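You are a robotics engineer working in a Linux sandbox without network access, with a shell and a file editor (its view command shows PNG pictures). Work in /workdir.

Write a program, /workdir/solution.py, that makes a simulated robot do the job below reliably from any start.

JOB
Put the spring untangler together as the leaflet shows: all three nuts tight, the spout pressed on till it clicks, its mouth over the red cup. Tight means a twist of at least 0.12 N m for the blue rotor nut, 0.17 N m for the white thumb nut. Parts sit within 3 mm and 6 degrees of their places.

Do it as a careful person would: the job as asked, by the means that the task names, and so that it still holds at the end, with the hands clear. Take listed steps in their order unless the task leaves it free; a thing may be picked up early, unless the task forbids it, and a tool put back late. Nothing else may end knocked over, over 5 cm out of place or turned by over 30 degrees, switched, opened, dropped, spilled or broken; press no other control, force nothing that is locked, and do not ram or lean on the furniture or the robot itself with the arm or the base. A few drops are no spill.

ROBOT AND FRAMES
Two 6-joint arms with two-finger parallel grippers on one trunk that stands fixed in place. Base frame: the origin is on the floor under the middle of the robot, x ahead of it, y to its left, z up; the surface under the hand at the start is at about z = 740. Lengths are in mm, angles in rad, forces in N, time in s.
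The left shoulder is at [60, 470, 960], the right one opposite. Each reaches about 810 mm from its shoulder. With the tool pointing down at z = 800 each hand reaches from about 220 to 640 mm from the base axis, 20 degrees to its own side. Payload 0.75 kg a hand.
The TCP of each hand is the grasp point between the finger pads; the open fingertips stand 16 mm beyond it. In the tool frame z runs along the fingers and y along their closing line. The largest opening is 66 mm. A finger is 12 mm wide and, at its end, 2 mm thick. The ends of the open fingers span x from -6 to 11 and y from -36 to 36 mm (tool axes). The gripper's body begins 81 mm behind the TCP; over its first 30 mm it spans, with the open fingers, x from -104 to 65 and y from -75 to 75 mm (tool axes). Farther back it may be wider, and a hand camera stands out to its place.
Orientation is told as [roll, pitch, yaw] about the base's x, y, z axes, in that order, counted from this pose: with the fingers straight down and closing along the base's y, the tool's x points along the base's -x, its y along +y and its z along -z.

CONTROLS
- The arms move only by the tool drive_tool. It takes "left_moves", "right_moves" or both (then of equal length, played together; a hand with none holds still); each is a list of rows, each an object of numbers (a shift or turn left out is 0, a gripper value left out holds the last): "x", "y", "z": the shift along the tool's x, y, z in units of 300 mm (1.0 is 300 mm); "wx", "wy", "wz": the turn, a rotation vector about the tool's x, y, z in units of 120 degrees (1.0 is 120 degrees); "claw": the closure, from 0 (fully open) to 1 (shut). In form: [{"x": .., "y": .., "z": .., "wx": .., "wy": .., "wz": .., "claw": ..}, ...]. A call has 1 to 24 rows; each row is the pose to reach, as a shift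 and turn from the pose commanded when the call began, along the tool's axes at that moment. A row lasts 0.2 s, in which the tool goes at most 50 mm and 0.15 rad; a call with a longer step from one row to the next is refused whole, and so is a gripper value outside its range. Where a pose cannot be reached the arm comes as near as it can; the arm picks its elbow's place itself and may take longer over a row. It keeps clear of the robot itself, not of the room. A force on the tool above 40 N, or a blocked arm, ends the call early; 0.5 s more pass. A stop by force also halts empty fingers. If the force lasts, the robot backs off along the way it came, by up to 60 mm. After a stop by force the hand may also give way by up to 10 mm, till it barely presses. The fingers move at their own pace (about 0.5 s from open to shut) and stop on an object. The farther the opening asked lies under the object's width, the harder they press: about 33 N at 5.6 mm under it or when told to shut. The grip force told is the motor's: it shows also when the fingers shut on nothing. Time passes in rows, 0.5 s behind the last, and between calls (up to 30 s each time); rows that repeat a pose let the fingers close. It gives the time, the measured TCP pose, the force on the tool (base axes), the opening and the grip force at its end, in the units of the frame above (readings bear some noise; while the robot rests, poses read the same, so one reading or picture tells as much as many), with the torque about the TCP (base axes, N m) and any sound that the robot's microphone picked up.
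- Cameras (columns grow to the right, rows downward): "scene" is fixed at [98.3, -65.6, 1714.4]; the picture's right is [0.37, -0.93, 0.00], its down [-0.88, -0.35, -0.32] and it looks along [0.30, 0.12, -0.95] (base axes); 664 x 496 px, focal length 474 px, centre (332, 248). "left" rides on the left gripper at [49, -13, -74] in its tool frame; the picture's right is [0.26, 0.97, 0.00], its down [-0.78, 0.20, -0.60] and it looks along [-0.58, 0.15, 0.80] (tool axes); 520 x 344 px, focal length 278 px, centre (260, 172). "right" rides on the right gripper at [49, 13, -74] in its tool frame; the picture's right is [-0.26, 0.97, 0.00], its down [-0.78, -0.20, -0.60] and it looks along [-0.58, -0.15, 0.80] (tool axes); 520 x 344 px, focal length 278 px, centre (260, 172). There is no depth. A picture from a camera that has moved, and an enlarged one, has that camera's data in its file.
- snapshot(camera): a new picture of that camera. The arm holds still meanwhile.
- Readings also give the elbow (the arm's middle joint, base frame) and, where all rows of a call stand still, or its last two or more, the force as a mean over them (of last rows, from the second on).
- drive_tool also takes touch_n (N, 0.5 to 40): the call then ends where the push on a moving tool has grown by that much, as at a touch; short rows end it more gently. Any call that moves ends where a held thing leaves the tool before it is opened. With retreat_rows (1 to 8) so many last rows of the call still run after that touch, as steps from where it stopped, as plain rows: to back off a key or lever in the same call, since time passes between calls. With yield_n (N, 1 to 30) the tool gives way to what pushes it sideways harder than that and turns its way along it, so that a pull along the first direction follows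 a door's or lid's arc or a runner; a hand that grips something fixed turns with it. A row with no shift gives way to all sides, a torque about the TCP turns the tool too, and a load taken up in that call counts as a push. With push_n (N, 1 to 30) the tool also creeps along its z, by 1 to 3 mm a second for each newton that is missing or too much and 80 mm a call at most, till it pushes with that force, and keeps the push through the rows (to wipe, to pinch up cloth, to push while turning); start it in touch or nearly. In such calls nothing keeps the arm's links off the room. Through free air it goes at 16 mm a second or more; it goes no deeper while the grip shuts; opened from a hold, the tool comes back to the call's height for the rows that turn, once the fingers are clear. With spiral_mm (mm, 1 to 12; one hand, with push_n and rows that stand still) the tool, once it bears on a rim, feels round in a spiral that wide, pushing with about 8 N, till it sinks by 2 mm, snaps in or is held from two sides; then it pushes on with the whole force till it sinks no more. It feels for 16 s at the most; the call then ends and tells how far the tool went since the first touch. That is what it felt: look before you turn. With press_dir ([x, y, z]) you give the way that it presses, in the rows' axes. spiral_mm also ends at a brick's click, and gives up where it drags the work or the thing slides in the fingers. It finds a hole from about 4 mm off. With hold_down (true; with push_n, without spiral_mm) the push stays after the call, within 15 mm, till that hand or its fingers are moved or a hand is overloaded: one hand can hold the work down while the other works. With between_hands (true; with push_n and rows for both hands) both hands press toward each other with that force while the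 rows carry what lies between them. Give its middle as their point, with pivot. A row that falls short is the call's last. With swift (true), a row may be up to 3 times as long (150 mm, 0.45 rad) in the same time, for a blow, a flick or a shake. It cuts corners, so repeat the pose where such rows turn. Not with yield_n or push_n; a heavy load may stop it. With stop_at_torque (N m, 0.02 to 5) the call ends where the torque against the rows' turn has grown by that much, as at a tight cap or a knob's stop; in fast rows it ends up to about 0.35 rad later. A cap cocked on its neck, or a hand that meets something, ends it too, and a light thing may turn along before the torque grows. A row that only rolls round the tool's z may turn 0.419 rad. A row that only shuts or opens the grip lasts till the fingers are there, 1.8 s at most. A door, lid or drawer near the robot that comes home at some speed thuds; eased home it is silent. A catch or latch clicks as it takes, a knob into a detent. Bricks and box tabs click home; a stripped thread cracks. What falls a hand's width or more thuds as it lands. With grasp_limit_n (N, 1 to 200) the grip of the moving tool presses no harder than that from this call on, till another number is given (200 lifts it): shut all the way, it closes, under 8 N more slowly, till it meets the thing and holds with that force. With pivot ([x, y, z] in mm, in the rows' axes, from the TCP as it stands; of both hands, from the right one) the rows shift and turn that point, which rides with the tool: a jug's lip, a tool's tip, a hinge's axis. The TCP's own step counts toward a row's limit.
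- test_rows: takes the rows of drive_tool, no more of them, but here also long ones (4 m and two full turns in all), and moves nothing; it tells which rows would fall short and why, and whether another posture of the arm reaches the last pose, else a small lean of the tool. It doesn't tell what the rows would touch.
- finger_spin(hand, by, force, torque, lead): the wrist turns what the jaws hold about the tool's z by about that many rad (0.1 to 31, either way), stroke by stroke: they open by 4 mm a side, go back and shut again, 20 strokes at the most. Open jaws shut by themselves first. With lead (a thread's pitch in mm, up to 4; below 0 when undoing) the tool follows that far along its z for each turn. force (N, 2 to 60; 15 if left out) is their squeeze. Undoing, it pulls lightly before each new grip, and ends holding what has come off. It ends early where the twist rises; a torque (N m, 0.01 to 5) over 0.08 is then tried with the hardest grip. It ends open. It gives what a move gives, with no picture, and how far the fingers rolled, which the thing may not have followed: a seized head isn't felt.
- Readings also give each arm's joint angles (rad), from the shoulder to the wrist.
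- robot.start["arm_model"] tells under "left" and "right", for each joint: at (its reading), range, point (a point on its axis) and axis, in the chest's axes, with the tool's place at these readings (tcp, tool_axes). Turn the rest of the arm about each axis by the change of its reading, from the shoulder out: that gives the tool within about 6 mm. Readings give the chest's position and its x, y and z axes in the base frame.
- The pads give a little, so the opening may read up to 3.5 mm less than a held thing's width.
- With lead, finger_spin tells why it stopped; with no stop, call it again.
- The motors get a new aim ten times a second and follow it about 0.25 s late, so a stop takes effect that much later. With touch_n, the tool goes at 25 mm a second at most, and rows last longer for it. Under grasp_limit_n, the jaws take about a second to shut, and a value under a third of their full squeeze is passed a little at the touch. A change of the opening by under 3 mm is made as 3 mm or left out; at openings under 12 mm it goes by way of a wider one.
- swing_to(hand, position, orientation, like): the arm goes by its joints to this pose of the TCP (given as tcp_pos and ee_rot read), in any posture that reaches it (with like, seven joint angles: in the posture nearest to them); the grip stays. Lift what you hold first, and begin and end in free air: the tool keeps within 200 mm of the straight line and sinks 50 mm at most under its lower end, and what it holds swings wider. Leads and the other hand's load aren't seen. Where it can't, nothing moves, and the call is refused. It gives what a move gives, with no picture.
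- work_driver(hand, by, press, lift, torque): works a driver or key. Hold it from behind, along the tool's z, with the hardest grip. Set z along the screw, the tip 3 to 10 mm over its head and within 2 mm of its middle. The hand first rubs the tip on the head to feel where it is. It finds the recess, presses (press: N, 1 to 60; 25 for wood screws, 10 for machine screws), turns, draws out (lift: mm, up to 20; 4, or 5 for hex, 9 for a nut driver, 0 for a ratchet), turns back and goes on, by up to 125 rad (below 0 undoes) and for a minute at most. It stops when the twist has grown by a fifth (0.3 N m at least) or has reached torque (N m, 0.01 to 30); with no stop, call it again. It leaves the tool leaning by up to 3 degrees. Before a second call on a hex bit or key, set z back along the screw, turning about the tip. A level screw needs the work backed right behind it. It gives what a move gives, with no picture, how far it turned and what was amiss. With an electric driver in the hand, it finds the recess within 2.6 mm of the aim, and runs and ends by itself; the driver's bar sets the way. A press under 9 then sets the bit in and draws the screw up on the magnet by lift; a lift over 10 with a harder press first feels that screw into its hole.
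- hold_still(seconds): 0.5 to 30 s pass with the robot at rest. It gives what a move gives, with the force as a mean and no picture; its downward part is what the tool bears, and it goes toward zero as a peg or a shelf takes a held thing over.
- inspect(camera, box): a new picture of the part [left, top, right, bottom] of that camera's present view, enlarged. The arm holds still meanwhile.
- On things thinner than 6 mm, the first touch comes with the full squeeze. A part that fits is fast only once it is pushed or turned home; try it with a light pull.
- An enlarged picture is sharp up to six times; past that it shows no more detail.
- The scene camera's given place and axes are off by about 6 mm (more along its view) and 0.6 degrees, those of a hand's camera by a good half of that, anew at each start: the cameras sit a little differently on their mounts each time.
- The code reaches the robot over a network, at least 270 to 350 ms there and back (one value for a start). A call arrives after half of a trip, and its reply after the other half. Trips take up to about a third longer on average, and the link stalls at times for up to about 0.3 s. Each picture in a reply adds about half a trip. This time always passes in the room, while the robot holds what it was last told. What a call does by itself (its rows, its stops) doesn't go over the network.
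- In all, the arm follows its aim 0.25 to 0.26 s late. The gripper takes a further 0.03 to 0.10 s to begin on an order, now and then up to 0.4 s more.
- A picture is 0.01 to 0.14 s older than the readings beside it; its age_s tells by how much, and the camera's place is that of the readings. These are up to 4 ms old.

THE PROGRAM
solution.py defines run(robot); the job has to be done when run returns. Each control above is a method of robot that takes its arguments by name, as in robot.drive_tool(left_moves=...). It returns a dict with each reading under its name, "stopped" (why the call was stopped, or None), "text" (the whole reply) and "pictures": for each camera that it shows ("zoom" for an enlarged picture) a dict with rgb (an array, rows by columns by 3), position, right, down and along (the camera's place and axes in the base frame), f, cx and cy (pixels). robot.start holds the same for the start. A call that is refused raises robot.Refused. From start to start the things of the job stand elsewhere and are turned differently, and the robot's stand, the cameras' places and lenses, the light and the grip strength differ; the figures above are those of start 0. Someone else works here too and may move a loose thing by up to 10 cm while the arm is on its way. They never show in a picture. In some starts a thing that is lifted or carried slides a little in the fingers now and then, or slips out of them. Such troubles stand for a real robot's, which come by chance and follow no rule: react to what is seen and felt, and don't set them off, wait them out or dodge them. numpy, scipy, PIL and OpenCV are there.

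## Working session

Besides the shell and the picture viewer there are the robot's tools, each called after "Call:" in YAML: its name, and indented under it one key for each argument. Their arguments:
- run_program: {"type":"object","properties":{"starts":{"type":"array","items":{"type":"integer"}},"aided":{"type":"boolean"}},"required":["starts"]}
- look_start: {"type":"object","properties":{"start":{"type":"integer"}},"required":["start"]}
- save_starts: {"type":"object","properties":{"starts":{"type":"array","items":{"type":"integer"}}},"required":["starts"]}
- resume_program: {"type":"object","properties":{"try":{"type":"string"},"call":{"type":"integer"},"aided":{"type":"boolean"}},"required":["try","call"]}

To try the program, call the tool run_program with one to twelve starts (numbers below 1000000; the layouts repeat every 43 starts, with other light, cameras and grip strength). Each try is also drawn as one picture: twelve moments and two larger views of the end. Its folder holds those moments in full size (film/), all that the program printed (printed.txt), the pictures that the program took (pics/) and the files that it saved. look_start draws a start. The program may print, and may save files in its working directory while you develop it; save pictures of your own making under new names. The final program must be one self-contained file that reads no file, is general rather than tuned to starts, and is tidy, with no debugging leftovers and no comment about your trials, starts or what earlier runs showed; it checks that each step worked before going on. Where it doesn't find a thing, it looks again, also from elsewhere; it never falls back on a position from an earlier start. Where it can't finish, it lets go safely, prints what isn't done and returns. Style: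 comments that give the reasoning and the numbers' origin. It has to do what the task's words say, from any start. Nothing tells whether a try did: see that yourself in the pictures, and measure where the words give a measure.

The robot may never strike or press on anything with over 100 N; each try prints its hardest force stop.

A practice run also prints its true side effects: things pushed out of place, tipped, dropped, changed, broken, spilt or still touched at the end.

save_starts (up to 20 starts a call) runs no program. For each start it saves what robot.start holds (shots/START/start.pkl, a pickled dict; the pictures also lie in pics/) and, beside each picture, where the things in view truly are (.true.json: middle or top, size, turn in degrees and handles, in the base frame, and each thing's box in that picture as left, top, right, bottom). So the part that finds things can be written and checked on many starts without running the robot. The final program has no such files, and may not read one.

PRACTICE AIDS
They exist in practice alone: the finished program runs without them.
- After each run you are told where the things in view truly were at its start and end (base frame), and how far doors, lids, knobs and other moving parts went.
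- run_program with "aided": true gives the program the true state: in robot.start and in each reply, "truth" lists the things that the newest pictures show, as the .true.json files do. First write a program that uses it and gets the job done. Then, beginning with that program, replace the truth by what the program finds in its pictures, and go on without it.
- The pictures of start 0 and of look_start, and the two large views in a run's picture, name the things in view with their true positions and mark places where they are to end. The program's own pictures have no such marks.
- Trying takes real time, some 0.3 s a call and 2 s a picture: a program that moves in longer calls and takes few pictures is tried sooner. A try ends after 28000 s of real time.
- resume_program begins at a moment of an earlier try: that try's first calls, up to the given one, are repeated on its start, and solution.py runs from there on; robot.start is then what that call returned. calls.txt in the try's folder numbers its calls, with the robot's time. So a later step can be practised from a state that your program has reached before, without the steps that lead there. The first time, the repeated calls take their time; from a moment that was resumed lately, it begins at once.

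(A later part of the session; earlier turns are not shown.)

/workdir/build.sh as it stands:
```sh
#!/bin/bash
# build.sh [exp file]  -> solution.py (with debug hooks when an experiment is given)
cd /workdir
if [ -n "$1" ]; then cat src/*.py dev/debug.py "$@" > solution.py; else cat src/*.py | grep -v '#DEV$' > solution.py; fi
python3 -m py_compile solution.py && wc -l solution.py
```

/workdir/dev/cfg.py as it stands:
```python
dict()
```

```bash
cd /workdir && ./build.sh && grep -n "DBG\|#DEV\|open(\|pickle\|truth" solution.py; cmp solution.py /tmp/clean_042.py && echo same; sed -n 1,730p solution.py
```

```text
2888 solution.py
same
"""Puts the spring untangler together with two soft, inexact arms.

Order, from the leaflet: base, rotor, blue nut, drum, lid, two white nuts, cup, spout, funnel.

The arms' readings are off by degrees and their joints stick, so every part has a measured edge
model that is fitted to the pictures: on the table to grasp it, in the fingers to know how it is
held, and on the base to know where the hand truly is. Lengths are in mm, angles in rad, and a
pose is a 4 x 4 matrix.
"""
from copy import copy
from functools import lru_cache
from itertools import combinations, product

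import cv2
import numpy as np
from scipy import ndimage
from scipy.optimize import least_squares
from scipy.spatial import ConvexHull, cKDTree
from scipy.spatial.transform import Rotation

PI, DEG = np.pi, np.pi / 180
UP = np.array([0.0, 0.0, 1.0])
TABLE = 740.0
HANDS = ("left", "right")


class Trouble(Exception):
    """A step can't be carried out as things stand."""


# --------------------------------------------------------------------------------------- poses

def turn(vector):
    return Rotation.from_rotvec(vector).as_matrix()


def turn_of(R):
    return Rotation.from_matrix(R[:3, :3]).as_rotvec()


def rx(a):
    c, s = np.cos(a), np.sin(a)
    return np.array([[1, 0, 0], [0, c, -s], [0, s, c]])


def ry(a):
    c, s = np.cos(a), np.sin(a)
    return np.array([[c, 0, s], [0, 1, 0], [-s, 0, c]])


def rz(a):
    c, s = np.cos(a), np.sin(a)
    return np.array([[c, -s, 0], [s, c, 0], [0, 0, 1]])


def pose(p=(0, 0, 0), R=None):
    T = np.eye(4)
    T[:3, 3] = p
    if R is not None:
        T[:3, :3] = R
    return T


def inv(T):
    return pose(-T[:3, :3].T @ T[:3, 3], T[:3, :3].T)


def apply(T, points):
    return np.asarray(points, float) @ T[:3, :3].T + T[:3, 3]


def nudge(x):
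    """The pose of a six-vector: shift, then rotation vector."""
    return pose(x[:3], turn(x[3:]))


def gap(A, B):
    """The six-vector that leads from A to B, in A's axes."""
    D = inv(A) @ B
    return np.r_[D[:3, 3], turn_of(D)]


def adjoint(T):
    """Takes a six-vector in T's own axes to the axes that T is given in."""
    R, A = T[:3, :3], np.zeros((6, 6))
    A[:3, :3] = A[3:, 3:] = R
    A[:3, 3:] = np.cross(T[:3, 3], R.T).T
    return A


def spread(shift, degrees):
    """Covariance of a six-vector from its standard deviations."""
    return np.diag(np.r_[np.ones(3) * shift, np.ones(3) * degrees * DEG] ** 2)


def flat(x, y, yaw=0.0, z=TABLE):
    return pose((x, y, z), rz(yaw))


def yaw_of(T):
    return np.arctan2(T[1, 0], T[0, 0])


def wrap(a):
    return (a + PI) % (2 * PI) - PI


def norm(v):
    return float(np.linalg.norm(v))


def unit(v):
    return np.asarray(v, float) / norm(v)


# ---------------------------------------------------------------------------------- kinematics

# Link lengths and the upper arm's crank, from the joint points of robot.start["arm_model"].
UPPER_ARM, FOREARM, HAND, CRANK = 305.9, 300.0, 200.0, 0.1974
SHOULDER = {"left": np.array([60.0, 470.0, 960.0]), "right": np.array([60.0, -470.0, 960.0])}
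MIRROR = {"left": -1, "right": 1}
JOINT_LOW = np.array([-3.05, -1.81, 0.22, -3.05, -1.83, -3.05])
JOINT_HIGH = np.array([3.05, 1.22, 3.10, 3.05, 2.19, 3.05])
DOWN = np.diag([-1.0, 1.0, -1.0])


def forward(hand, q):
    s = MIRROR[hand]
    waist = rz(s * q[0])
    fore = waist @ ry(q[1] + q[2])
    R = fore @ rz(s * q[3]) @ ry(q[4]) @ rz(s * q[5])
    upper = waist @ ry(q[1] + CRANK)
    return pose(SHOULDER[hand] + UPPER_ARM * upper[:, 2] + FOREARM * fore[:, 2] + HAND * R[:, 2], R)


def backward(hand, T, like=None):
    """Joint angles with the elbow up, nearest to `like`; None where the arm is too short."""
    s = MIRROR[hand]
    w = T[:3, 3] - HAND * T[:3, 2] - SHOULDER[hand]
    d = norm(w)
    if not 100 < d < UPPER_ARM + FOREARM - 0.01:
        return None
    heading = np.arctan2(w[1], w[0])
    inner = np.arccos((UPPER_ARM ** 2 + d * d - FOREARM ** 2) / (2 * UPPER_ARM * d))
    q1 = np.arctan2(np.hypot(w[0], w[1]), w[2]) - inner - CRANK
    q2 = np.arccos((d * d - UPPER_ARM ** 2 - FOREARM ** 2) / (2 * UPPER_ARM * FOREARM)) + CRANK
    M = (rz(heading) @ ry(q1 + q2)).T @ T[:3, :3]
    q3, q4 = np.arctan2(M[1, 2], M[0, 2]), np.arccos(np.clip(M[2, 2], -1, 1))
    q5 = np.arctan2(M[2, 1], -M[2, 0])
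    if abs(wrap(s * q3 - (0 if like is None else like[3]))) > PI / 2:
        q3, q4, q5 = wrap(q3 + PI), -q4, wrap(q5 + PI)
    q = np.array([s * heading, q1, q2, s * q3, q4, s * q5])
    if like is not None:
        q[5] = like[5] + wrap(q[5] - like[5])
    return q


def jacobian(hand, q):
    """Shift of the TCP and turn of the tool, in base axes, for each joint."""
    s = MIRROR[hand]
    T, waist = forward(hand, q), rz(s * q[0])
    fore = waist @ ry(q[1] + q[2])
    elbow = SHOULDER[hand] + UPPER_ARM * (waist @ ry(q[1] + CRANK))[:, 2]
    wrist = T[:3, 3] - HAND * T[:3, 2]
    axes = np.array([s * UP, waist[:, 1], waist[:, 1], s * fore[:, 2],
                     (fore @ rz(s * q[3]))[:, 1], s * T[:3, 2]])
    points = np.array([SHOULDER[hand], SHOULDER[hand], elbow, wrist, wrist, wrist])
    return np.vstack([np.cross(axes, T[:3, 3] - points).T, axes.T])


def camera_mount(hand):
    """The hand camera's nominal pose in the tool frame, as the task gives it."""
    s = MIRROR[hand]
    axes = np.array([[-0.2567 * s, 0.9665, 0], [-0.7752, -0.2060 * s, -0.5972],
                     [-0.5772, -0.1532 * s, 0.8021]])
    return pose((48.9, 12.6 * s, -74.1), Rotation.from_matrix(axes.T).as_matrix())


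# -------------------------------------------------------------------------------------- shapes

class Shape:
    """A rigid thing: the edges that a picture shows of it, coloured spots, and its solid."""

    def __init__(self):
        self.points, self.tangents = np.zeros((0, 3)), np.zeros((0, 3))
        self.spots, self.spot_normals, self.colours = np.zeros((0, 3)), np.zeros((0, 3)), []
        self.limbs, self.pipes = [], []               # outlines that depend on the viewpoint
        self.cones, self.blocks, self.balls = [], [], []
        self.underside = None                         # a Shape of edges that show from below only

    def edge(self, points, tangents):
        self.points = np.vstack([self.points, points])
        self.tangents = np.vstack([self.tangents, tangents])

    def circle(self, x, y, z, r, first=0.0, last=2 * PI, step=2.0):
        n = max(int(r * (last - first) / step), int(2.5 * (last - first)))
        a = first + (np.arange(n) + 0.5) / n * (last - first)
        self.edge(np.c_[x + r * np.cos(a), y + r * np.sin(a), z + 0 * a],
                  np.c_[-np.sin(a), np.cos(a), 0 * a])

    def line(self, a, b, step=2.5):
        a, b = np.array(a, float), np.array(b, float)
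        n = max(2, int(norm(b - a) / step))
        t = (np.arange(n)[:, None] + 1) / (n + 1)
        self.edge(a + t * (b - a), np.tile(unit(b - a), (n, 1)))

    def cone(self, x, y, z0, z1, r0, r1=None, outline=True, solid=True):
        cone = (x, y, z0, z1, r0, r0 if r1 is None else r1)
        if outline:
            self.limbs.append(cone)
        if solid:
            self.cones.append(cone)

    def hull(self, corners):
        hull = ConvexHull(corners)
        planes = np.unique(hull.equations.round(5), axis=0)
        self.blocks.append((planes[:, :3], -planes[:, 3], hull.points[hull.simplices]))

    def block(self, low, high):
        self.hull(list(product(*zip(low, high))))

    def paint(self, colour, spots, normals=UP):
        spots = np.array(spots, float)
        self.spots = np.vstack([self.spots, spots])
        self.spot_normals = np.vstack([self.spot_normals, np.broadcast_to(normals, spots.shape)])
        self.colours += [colour] * len(spots)

    def paint_ring(self, colour, x, y, z, r, n, facing=(0, 1)):
        """Spots on a circle; `facing` is their normal's outward and upward part."""
        a = (np.arange(n) + 0.5) * 2 * PI / n
        out = np.c_[np.cos(a), np.sin(a), 0 * a]
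        self.paint(colour, [x, y, z] + r * out, facing[0] * out + facing[1] * UP)

    def bottom(self, colour, *radii):
        """A flat underside with circles of these radii on it."""
        self.underside = Shape()
        for r in radii:
            self.underside.circle(0, 0, 0, r, step=min(0.2 * r, 2))
        self.paint_ring(colour, 0, 0, 0, 0.8 * max(radii), 10, (0, -1))

    def edges(self, eye):
        """Edge points and their tangents as seen from `eye`, hidden ones included."""
        shapes = [self, self.underside] if self.underside and eye[2] < 0 else [self]
        P, T = [s.points for s in shapes], [s.tangents for s in shapes]
        for x, y, z0, z1, r0, r1 in self.limbs:
            e = eye - [x, y, z0]
            cosine = (r0 + (r1 - r0) / (z1 - z0) * e[2]) / max(np.hypot(e[0], e[1]), 1e-6)
            if abs(cosine) > 0.95:
                continue
            n = max(2, int(np.hypot(z1 - z0, r1 - r0) / 2.5))
            t = (np.arange(n)[:, None] + 1) / (n + 1)
            for side in (1, -1):
                a = np.arctan2(e[1], e[0]) + side * np.arccos(cosine)
                out = np.array([np.cos(a), np.sin(a), 0])
                low, high = [x, y, z0] + r0 * out, [x, y, z1] + r1 * out
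                P.append(low + t * (high - low))
                T.append(np.tile(unit(high - low), (n, 1)))
        for middle, along, r in self.pipes:
            v = eye - middle
            v -= along * (v * along).sum(1, keepdims=True)
            d = np.maximum(np.linalg.norm(v, axis=1, keepdims=True), r)
            for side in (1, -1):
                P.append(middle + r / d * (r / d * v
                                           + side * np.sqrt(1 - (r / d) ** 2) * np.cross(along, v)))
                T.append(along)
        return np.vstack(P), np.vstack(T)

    def hides(self, P, eye, grow=-0.3):
        """Which of the points the solid, grown by `grow`, covers as seen from `eye`."""
        D = eye - P
        hidden = np.zeros(len(P), bool)
        for normals, limits, _ in self.blocks:
            room, rate = limits + grow - P @ normals.T, D @ normals.T
            t = room / np.where(abs(rate) < 1e-9, 1e-9, rate)
            hidden |= (np.where(rate <= -1e-9, t, 0).max(1).clip(0)
                       < np.where(rate > -1e-9, t, 1).min(1).clip(None, 1))
        for centre, r in self.balls:
            t = (((centre - P) * D).sum(1) / (D * D).sum(1)).clip(0, 1)
            hidden |= np.linalg.norm(centre - P - t[:, None] * D, axis=1) < r + grow
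        rise = np.where(abs(D[:, 2]) < 1e-9, 1e-9, D[:, 2])
        for x, y, z0, z1, r0, r1 in self.cones:
            a, b = (z0 - grow - P[:, 2]) / rise, (z1 + grow - P[:, 2]) / rise
            low, high = np.minimum(a, b).clip(0), np.maximum(a, b).clip(None, 1)
            slope = (r1 - r0) / (z1 - z0)
            r, dr, off = r0 + grow + slope * (P[:, 2] - z0), slope * rise, P[:, :2] - [x, y]
            A = (D[:, :2] ** 2).sum(1) - dr * dr
            B, C = (off * D[:, :2]).sum(1) - r * dr, (off * off).sum(1) - r * r
            nearest = np.clip(-B / np.maximum(A, 1e-9), low, np.maximum(low, high))
            hidden |= (low < high) & (np.min([A * t * t + 2 * B * t + C
                                              for t in (low, nearest, high)], axis=0) < 0)
        return hidden

    def skin(self, step=3.0):
        """Points all over the solid's surface, for keeping clear of it."""
        out = []
        for x, y, z0, z1, r0, r1 in self.cones or self.limbs:
            rings = [(z0 + t * (z1 - z0), r0 + t * (r1 - r0))
                     for t in np.linspace(0, 1, int((z1 - z0) / step) + 2)]
            if self.cones:
                rings += [(z1, r) for r in np.arange(0, r1, step)]
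            for z, r in rings:
                a = np.linspace(0, 2 * PI, int(2 * PI * r / step) + 4)
                out.append(np.c_[x + r * np.cos(a), y + r * np.sin(a), z + 0 * a])
        for a, b, c in (triangle for *_, triangles in self.blocks for triangle in triangles):
            for t in np.linspace(0, 1, int(max(norm(b - a), norm(c - a)) / step) + 2):
                out.append(np.linspace(a + t * (b - a), a + t * (c - a),
                                       int(t * norm(c - b) / step) + 2))
        ways = np.array([unit(v) for v in np.mgrid[-1:2, -1:2, -1:2].reshape(3, -1).T if v.any()])
        out = np.vstack(out + [centre + r * ways for centre, r in self.balls])
        return out[np.unique((out / (0.7 * step)).round(), axis=0, return_index=True)[1]]


# All sizes below were measured by fitting these same edges to close-ups from many sides. A part's
# origin is the middle of its underside, and z points up as it sits in the finished untangler.
RING_TOP, DISC_TOP, COLLAR_TOP, SHAFT_TIP, ROD_TIP = 72.0, 76.2, 80.2, 109.6, 166.0
ROD_Y, DISH_X, DISH_FLOOR, DISH_TOP = 52.0, 92.0, 72.0, 78.0
ROTOR_HEIGHT, DRUM_HEIGHT, LID_THICK = 16.0, 70.0, 8.0
LID_TOP = RING_TOP + DRUM_HEIGHT + LID_THICK
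SOCKET_X, SOCKET_TOP, SPIGOT_X, SPIGOT_TOP = -18.0, 22.0, 24.0, 20.0
SPOUT_RISE, SPOUT_SPAN, SPOUT_COLLAR, FUNNEL_SUNK = 33.0, 67.0, 15.7, 17.0
PLATE = np.array([(-58, -62), (126, -62), (126, 62), (-58, 62)], float)


def base_shape():
    """Origin on the table under the shaft; x points to the cup's dish."""
    s = Shape()
    for a, b in zip(PLATE, np.roll(PLATE, 1, 0)):
        s.line((*a, 10), (*b, 10), step=4)
    s.block((-58, -62, 0), (126, 62, 10))
    s.paint("grey", [(x, y, 10) for x in range(-48, 120, 24) for y in (-52, -26, 26, 52)])
    s.cone(0, 0, 10, 66, 41.9)                                                     # motor
    s.circle(0, 0, 11, 41.8, step=4)
    s.paint_ring("blue", 0, 0, 22, 41.7, 16, (1, 0))
    s.cone(0, 0, 66, RING_TOP, 47, outline=False)
    s.circle(0, 0, 66, 47, step=4)
    s.circle(0, 0, RING_TOP, 47, step=3)
    s.cone(0, 0, 70, DISC_TOP, 36, outline=False)
    s.circle(0, 0, DISC_TOP, 36, step=3)
    s.paint_ring("grey", 0, 0, DISC_TOP, 26, 12)
    s.block((-10, -61, 65), (10, 61, 71.4))                                        # the rods' ears
    for side in (1, -1):
        corners = [(x, side * y, 71.4) for x, y in ((-10, 47), (-10, 61), (10, 61), (10, 47))]
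        for a, b in zip(corners, corners[1:]):
            s.line(a, b)
        s.cone(0, side * ROD_Y, RING_TOP, ROD_TIP - 1, 2.8)
        s.circle(0, side * ROD_Y, ROD_TIP, 2)
    s.cone(0, 0, 75, COLLAR_TOP, 7, outline=False)                                 # shaft
    s.circle(0, 0, COLLAR_TOP, 7)
    s.cone(0, 0, COLLAR_TOP, 95.4, 3.9)
    s.cone(0, 0, 95.4, SHAFT_TIP - 1, 2.8)
    s.circle(0, 0, SHAFT_TIP, 2)
    s.cone(DISH_X, 0, 10, 66, 11.9)                                                # dish
    s.cone(DISH_X, 0, 66, DISH_TOP, 28.5)
    s.circle(DISH_X, 0, 66, 28.5, step=3)
    s.circle(DISH_X, 0, DISH_TOP + 0.4, 28.5, step=3)
    s.circle(DISH_X, 0, DISH_TOP - 0.4, 24.7, step=3)
    s.paint_ring("grey", DISH_X, 0, DISH_TOP, 14, 6)
    return s


def rotor_shape():
    s = Shape()
    s.cone(0, 0, 0, 4, 29, outline=False)
< truncated lines 366-406 >
...hape():
    """The spigot for the spout lies toward +x, the funnel's socket toward -x."""
    s, big, small = Shape(), 43.0, 9.1
    a = np.arcsin((big - small) / ROD_Y)
    for half in (0, PI):
        s.circle(0, 0, LID_THICK, big, half - a, half + a)
        s.circle(0, ROD_Y * np.cos(half), LID_THICK, small, half + a, half + PI - a)
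        s.circle(0, ROD_Y * np.cos(half), LID_THICK, 3.85, step=0.8)
        for side in (1, -1):
            s.line(rz(half) @ (side * big * np.cos(a), big * np.sin(a), LID_THICK),
                   rz(half) @ (side * small * np.cos(a), ROD_Y + small * np.sin(a), LID_THICK))
    s.underside = Shape()
    s.underside.edge(s.points * (1, 1, 0), s.tangents)
    s.underside.circle(SOCKET_X, 0, 0, 9.35)
    s.underside.circle(SPIGOT_X, 0, 0, 4.75, step=1)
    for t in np.linspace(-1, 1, 17):
        s.cone(0, t * ROD_Y, 0, LID_THICK, big - (big - small) * abs(t), outline=False)
    s.cone(SOCKET_X, 0, LID_THICK, SOCKET_TOP, 12.4, outline=False)
    s.circle(SOCKET_X, 0, SOCKET_TOP, 12.4)
    s.circle(SOCKET_X, 0, SOCKET_TOP, 9.35)
    s.cone(SPIGOT_X, 0, LID_THICK, SPIGOT_TOP - 1, 7.9)
    s.circle(SPIGOT_X, 0, SPIGOT_TOP, 7.0, step=1)
    s.circle(SPIGOT_X, 0, SPIGOT_TOP, 4.75, step=1)
    s.paint("dark", [(x * k, y, LID_THICK) for k in (1, -1) for x, y in
                     ((3, 0), (36, 12), (36, -12), (24, 28), (24, -28), (8, 24), (8, -24),
                      (10, 44), (10, -44))])
    s.paint_ring("grey", SPIGOT_X, 0, SPIGOT_TOP, 6.2, 6)
    s.paint_ring("dark", 0, 0, 0, 34, 10, (0, -1))
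    return s


def cup_shape():
    s = Shape()
    s.cone(0, 0, 0, 48, 24)
    s.circle(0, 0, 48, 24, step=1.5)
    s.circle(0, 0, 48, 21.8, step=1.5)
    s.circle(0, 0, 0, 24)
    s.paint_ring("red", 0, 0, 48, 19, 12)
    for z in (8, 36):
        s.paint_ring("red", 0, 0, z, 24, 12, (1, 0))
    s.paint_ring("red", 0, 0, 0, 16, 10, (0, -1))
    return s


def funnel_shape():
    s = Shape()
    s.cone(0, 0, 0, 13, 8)
    s.cone(0, 0, 13, 42, 9, 28)
    s.cone(0, 0, 42, 52, 28)
    s.circle(0, 0, 52, 28, step=1.5)
    s.circle(0, 0, 52, 25.8, step=1.5)
    s.circle(0, 0, 42, 28)
    s.paint_ring("yellow", 0, 0, 52, 23, 14)
    s.paint_ring("yellow", 0, 0, 52, 12, 6)
    for z, r in ((6, 8), (20, 13.6), (34, 22.8), (46, 28)):
        s.paint_ring("yellow", 0, 0, z, r, 10, (1, -0.6 * (13 < z < 42)))
    s.bottom("yellow", 7.7, 5.5)
    return s


def spout_shape():
    """Origin in the mouth of the collar that goes on the lid; x points to the outlet."""
    s, r, inner, outer, mouth = Shape(), 7.9, 10.0, 16.0, -8.0
    path = [((0, 0, z), UP) for z in np.linspace(SPOUT_COLLAR + 1.5, SPOUT_RISE - inner, 3)]
    path += [((inner * (1 - np.cos(a)), 0, SPOUT_RISE - inner * (1 - np.sin(a))),
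              (np.sin(a), 0, np.cos(a))) for a in np.linspace(0, PI / 2, 9)[1:-1]]
    path += [((x, 0, SPOUT_RISE), (1, 0, 0)) for x in np.linspace(inner, SPOUT_SPAN - outer, 18)]
    path += [((SPOUT_SPAN - outer * (1 - np.sin(a)), 0, SPOUT_RISE - outer * (1 - np.cos(a))),
              (np.cos(a), 0, -np.sin(a))) for a in np.linspace(0, PI / 2, 11)[1:-1]]
    middle, along = (np.array(v, float) for v in zip(*path))
    s.pipes.append((middle, along, r))
    s.balls += [(centre, r - 0.2) for centre in middle]
    s.cone(0, 0, 0, SPOUT_COLLAR, 11)
    s.cone(SPOUT_SPAN, 0, mouth, SPOUT_RISE - outer, r)
    s.circle(0, 0, 0, 11, step=1.5)
    s.circle(0, 0, SPOUT_COLLAR, 11, step=1.5)
    s.circle(SPOUT_SPAN, 0, mouth, r, step=1.5)
    inside = [*middle[::2], *[(SPOUT_SPAN, 0, z) for z in (-3, 2, 7, 12)],
              *[(x, 0, z) for x in (-6, 0, 6) for z in (4, 11)]]
    s.paint("white", inside, (0, 0, 0))                       # no normal: seen from any side
    return s


def board_shape():
    """The wooden peg board: no part of the job, but parts may lie on or against it."""
    s, corners = Shape(), np.array([(-49, -62), (49, -62), (49, 62), (-49, 62)])
    for a, b in zip(corners, np.roll(corners, 1, 0)):
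        s.line((*a, 12), (*b, 12))
    s.block((-49, -62, 0), (49, 62, 12))
    for x, y, low, top, r in ((-10.8, 28.3, 12, 26, 4.7), (-31, -40, 12, 25.6, 11),
                              (-31, -40, 25.6, 38, 6.5), (36.2, -41.4, 12, 20.5, 10.3)):
        s.cone(x, y, low, top, r, outline=False)
        s.circle(x, y, top, r, step=2.5)
    s.paint("wood", [(x, y, 12) for x in range(-40, 41, 20) for y in range(-52, 53, 26)])
    return s


SHAPES = {"base": base_shape(), "board": board_shape(), "rotor": rotor_shape(),
          "drum": drum_shape(), "lid": lid_shape(), "cup": cup_shape(), "funnel": funnel_shape(),
          "spout": spout_shape(), "blue nut": nut_shape("blue", 11.5, 14, 7.2),
          "white nut": nut_shape("white", 12.1, 15, 7.6)}


@lru_cache(maxsize=None)
def skin(name):
    if name == "drum":                                # its edge model has no solid
        return np.vstack([SHAPES[name].skin(2.5) * (k, k, 1) for k in (1, 37 / 40)])
    return SHAPES[name].skin(2.5)


def size_of(name):
    return np.ptp(skin(name), axis=0).max() / 2


def colour_of(name):
    colours = SHAPES[name].colours
    return max(colours, key=colours.count)


def middle_of(name, T):
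    points = skin(name)
    return apply(T, (points.min(0) + points.max(0)) / 2)


FINGER_TIP, PAD_X, WIDEST = 16.0, 3.4, 66.0


@lru_cache(maxsize=None)
def fingers_shape(opening):
    """Both fingers in the tool frame: wedges whose middle lies PAD_X off the wrist's axis."""
    s = Shape()
    for side in (1, -1):
        def corner(back, across, outer):
            half, y = ((5.0 + 0.21 * back, min(1.8 + 0.43 * back, 26)) if outer
                       else (4.6 + 0.35 * back, 0.095 * back))
            return PAD_X + across * min(half, 28), side * (opening / 2 + y), FINGER_TIP - back
        s.hull([corner(*c) for c in product((0, 56, 67, 92), (1, -1), (0, 1))])
        s.line(corner(0.1, 1, 0), corner(0.4, -1, 0), step=1.5)
        s.line(corner(1, 1, 1), corner(33, 1, 1), step=1.5)
        s.line(corner(1, -1, 0), corner(30, -1, 0), step=1.5)
    return s


def hand_shape():
    """The gripper behind the fingers: rail, camera, the block opposite it, and the wrist."""
    s = Shape()
    s.block((-25, -76, -112), (28, 76, -76))
    s.block((25, -28, -105), (66, 28, -67))
    s.block((-114, -28, -150), (-25, 28, -100))
    s.block((-40, -42, -240), (40, 42, -112))
    return s


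# ------------------------------------------------------------------------------ parts and holds

class Hold:
    """A way to grip a part: the tool's pose in the part's frame, and the width between the pads."""

    def __init__(self, contact, closing, approach, width, beyond=6.0, pad=PAD_X, fits=True,
                 cost=0.0):
        R = np.array([np.cross(closing, approach), closing, approach]).T
        self.G = pose(contact - R @ (pad, 0, FINGER_TIP - beyond), R)
        self.contact, self.width, self.beyond, self.cost = contact, width, beyond, cost
        self.fits = fits                              # whether the part can be assembled so
        self.opening, self.margin = min(width + 13, WIDEST), 2.5      # margin: to its neighbours

    def slid(self, G):
        """This hold as it has really turned out."""
        hold = copy(self)
        hold.G = G
        return hold

    def snug(self):
        """This hold for a tight spot: the fingers open less and don't go as deep."""
        hold = self.slid(self.G @ pose((0, 0, 2.5 - self.beyond)))
        hold.opening, hold.margin = self.width + 6.5, 1.4
        return hold


def fan(contact, closing, approach, width, leans, both=False, **details):
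    """Holds that lean about the closing line, so that the pads stay flat on the part."""
    closings = [np.array(closing, float)] + both * [-np.array(closing, float)]
    return [Hold(np.array(contact, float), c, turn(np.multiply(closing, lean * DEG)) @ approach,
                 width, **details) for c in closings for lean in leans]


def make_holds():
    x, y, down = np.eye(3)[0], np.eye(3)[1], -UP
    upright = (0, 15, -15, 30, -30, 42, -42, 52, -52)
    fallen = (70, -70, 90, -90, 110, -110, 135, -135, 160, -160, 180)
    holds = {
        "rotor": (fan((20, 0, 11.5), y, down, 3, upright[:3], beyond=5)
                  + fan((21, 0, 11.5), y, down, 3, upright[:7], True, beyond=2.5, fits=False,
                        cost=1)),
        "drum": fan((0, 38.5, 62), y, down, 3, upright, True, beyond=7),
        "lid": [h for a in np.arange(12) * PI / 6
                for h in fan((SOCKET_X, 0, 17), rz(a) @ y, down, 24.8, upright[:7], beyond=5.5)],
        "spout": fan((3, 0, 25.5), y, down, 15.8, (0, 12, -12), True),
        "base": []}
    for a in np.arange(24) * PI / 12:                 # round things, which let the base swivel
        holds["base"] += fan((DISH_X, 0, 72), rz(a) @ y, down, 57, upright)
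        holds["base"] += fan((0, 0, 90), rz(a) @ y, down, 7.8, upright, cost=2)
    for side in (1, -1):
        for along in (30, 38, 46):
            holds["spout"] += fan((along, 0, SPOUT_RISE), UP, side * y, 15.8, upright, True,
                                  beyond=4.5, fits=False)
        for leg, width in (((SPOUT_SPAN, 0, 3), 15.8), ((0, 0, 8), 22)):
            holds["spout"] += fan(leg, x, side * y, width, upright, True, beyond=4.5, fits=False,
                                  cost=2)
    for name, height, width in (("cup", 36, 48), ("funnel", 47, 56)):
        holds[name] = fan((0, 0, height), y, down, width, upright)
        holds[name] += fan((0, 0, height), y, down, width, fallen, fits=False)
    for name, width in (("blue nut", 23), ("white nut", 24.4)):
        # To be spun, a nut has to sit on the wrist's axis.
        holds[name] = fan((0, 0, 10), y, down, width, (0,), pad=0)
        holds[name] += fan((0, 0, 10), y, down, width, upright[1:] + fallen[:6], fits=False)
        holds[name] += fan((0, 0, 6.4), y, down, width, fallen[6:], beyond=3.5, fits=False)
    return holds


HOLDS = make_holds()
ROUND = [pose(R=rz(a)) for a in np.arange(24) * PI / 12]
# Turns about its own axis that leave a part looking the same.
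SAME = {"rotor": ROUND[::6], **dict.fromkeys(("lid", "spout", "base", "board"), ROUND[:1])}


class Part:
    """`place` is its pose on the base, `entry` how far above that it meets what it goes on."""

    def __init__(self, name, place=(0, 0, 0), entry=0.0):
        self.name, self.shape = name, SHAPES[name]
        self.place, self.entry = pose(place), entry
        self.hover = 45.0 if name == "drum" else entry + 16           # the drum, over the rotor
        self.T, self.fitted = None, False             # T: where it lies; None while not known
        self.hold = self.came_from = None             # how and where it was last picked up
        self.astray = False                           # whether it may have landed on the untangler
        self.height, self.tight = 0.0, False          # of a nut on its thread
        self.same = SAME.get(name, ROUND)
        self.turns = ROUND if name == "rotor" else self.same          # that it may be fitted with


def make_parts():
    """In the leaflet's order."""
    hub, lid = COLLAR_TOP + ROTOR_HEIGHT, RING_TOP + DRUM_HEIGHT
    return [Part("rotor", (0, 0, COLLAR_TOP), SHAFT_TIP - COLLAR_TOP),
            Part("blue nut", (0, 0, hub), SHAFT_TIP - hub),
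            Part("drum", (0, 0, RING_TOP), DISC_TOP - RING_TOP),
            Part("lid", (0, 0, lid), ROD_TIP - lid),
            Part("white nut", (0, ROD_Y, LID_TOP), ROD_TIP - LID_TOP),
            Part("white nut", (0, -ROD_Y, LID_TOP), ROD_TIP - LID_TOP),
            Part("cup", (DISH_X, 0, DISH_FLOOR), DISH_TOP - DISH_FLOOR),
            Part("spout", (SPIGOT_X, 0, LID_TOP), SPIGOT_TOP - LID_THICK),
            Part("funnel", (SOCKET_X, 0, lid + SOCKET_TOP - FUNNEL_SUNK), FUNNEL_SUNK)]


# Thin plastic is held gently, in N.
GRIP_LIMIT = {"cup": 12, "funnel": 12}


def laid(name, R):
    """The pose in which a thing in this attitude touches the table, centred on the origin."""
    points = skin(name) @ R[:3, :3].T
    low, high = points.min(0), points.max(0)
    return pose(-np.r_[(low + high)[:2] / 2, low[2]], R[:3, :3])


def make_rests():
    """The attitudes in which each thing can lie on the table, the usual one first."""
    side, over = ry(PI / 2), rx(PI)
    # On its side the funnel rests on its band and the tip of its stem, the spout on its collar.
    rests = {"blue nut": [side, over], "white nut": [side, over], "cup": [side, over],
             "rotor": [over], "lid": [over], "drum": [side], "base": [], "board": [],
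             "funnel": [ry(np.arctan2(42, 20)), over]}
    rests = {name: [np.eye(3)] + more for name, more in rests.items()}
    rests["spout"] = [ry(2.5 * DEG) @ rx(side * 90 * DEG) for side in (1, -1)]
    return {name: [laid(name, R) for R in rests[name]] for name in rests}


RESTS = make_rests()


def levelled(name, T):
    """T set exactly to a resting attitude, if it is within 4 degrees of one."""
    middle = skin(name).mean(0)
    for rest in RESTS[name] if name != "spout" else []:
        up = T[:3, :3] @ rest[2, :3]
        if name not in SAME:                          # a round thing rests at any turn
            up = T[:3, :3] @ np.r_[unit(T[2, :2] + 1e-9) * norm(rest[2, :2]), rest[2, 2]]
        if up[2] > np.cos(4 * DEG):
            R = turn(np.cross(up, UP)) @ T[:3, :3]
            return pose(apply(T, middle) - R @ middle, R)
    return T


def spinless(part, cov):
    """Takes the freedom to turn about its own axis from a round thing: no picture shows it."""
    if part.name in SAME:
        return cov
    keep = np.diag([1, 1, 1, 1, 1, 0.0])
    return keep @ cov @ keep + spread(0.01, 0.01)


def perched(name, T):
    """Whether a thing is up on the untangler rather than down on the table."""
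    return apply(T, skin(name))[:, 2].min() > TABLE + 40


def resting(part, T, shift, height=0.8, tilt=0.5):
    """Uncertainty of a thing that lies about and may be `shift` mm off."""
    if part.name == "spout":                          # it may lie propped on other things
        height, tilt = max(height, 0.5 + 0.5 * shift), max(tilt, 1 + shift)
    elif perched(part.name, T):
        height, tilt = max(height, 1 + shift), max(tilt, 2 + 2 * shift)
    return spinless(part, seen_from(pose(middle_of(part.name, T)), T, (shift, shift, height),
                                    (tilt, tilt, 1.5 * shift)))


def convincing(name, found):
    """The drum has hardly a colour of its own, and glare can hide the lid's."""
    paint = found.paint > 0.45 or name == "lid" and found.edges > 0.7
    if name == "drum":                                # on its side, any straight edge would fit it
        paint = found.paint > 0.1 or found.T[2, 2] > 0.9
    return (found.count >= (300 if name == "base" else 20) and found.edges > 0.45
            and found.all_round > 0.12 and paint)


# -------------------------------------------------------------------------------------- vision
```

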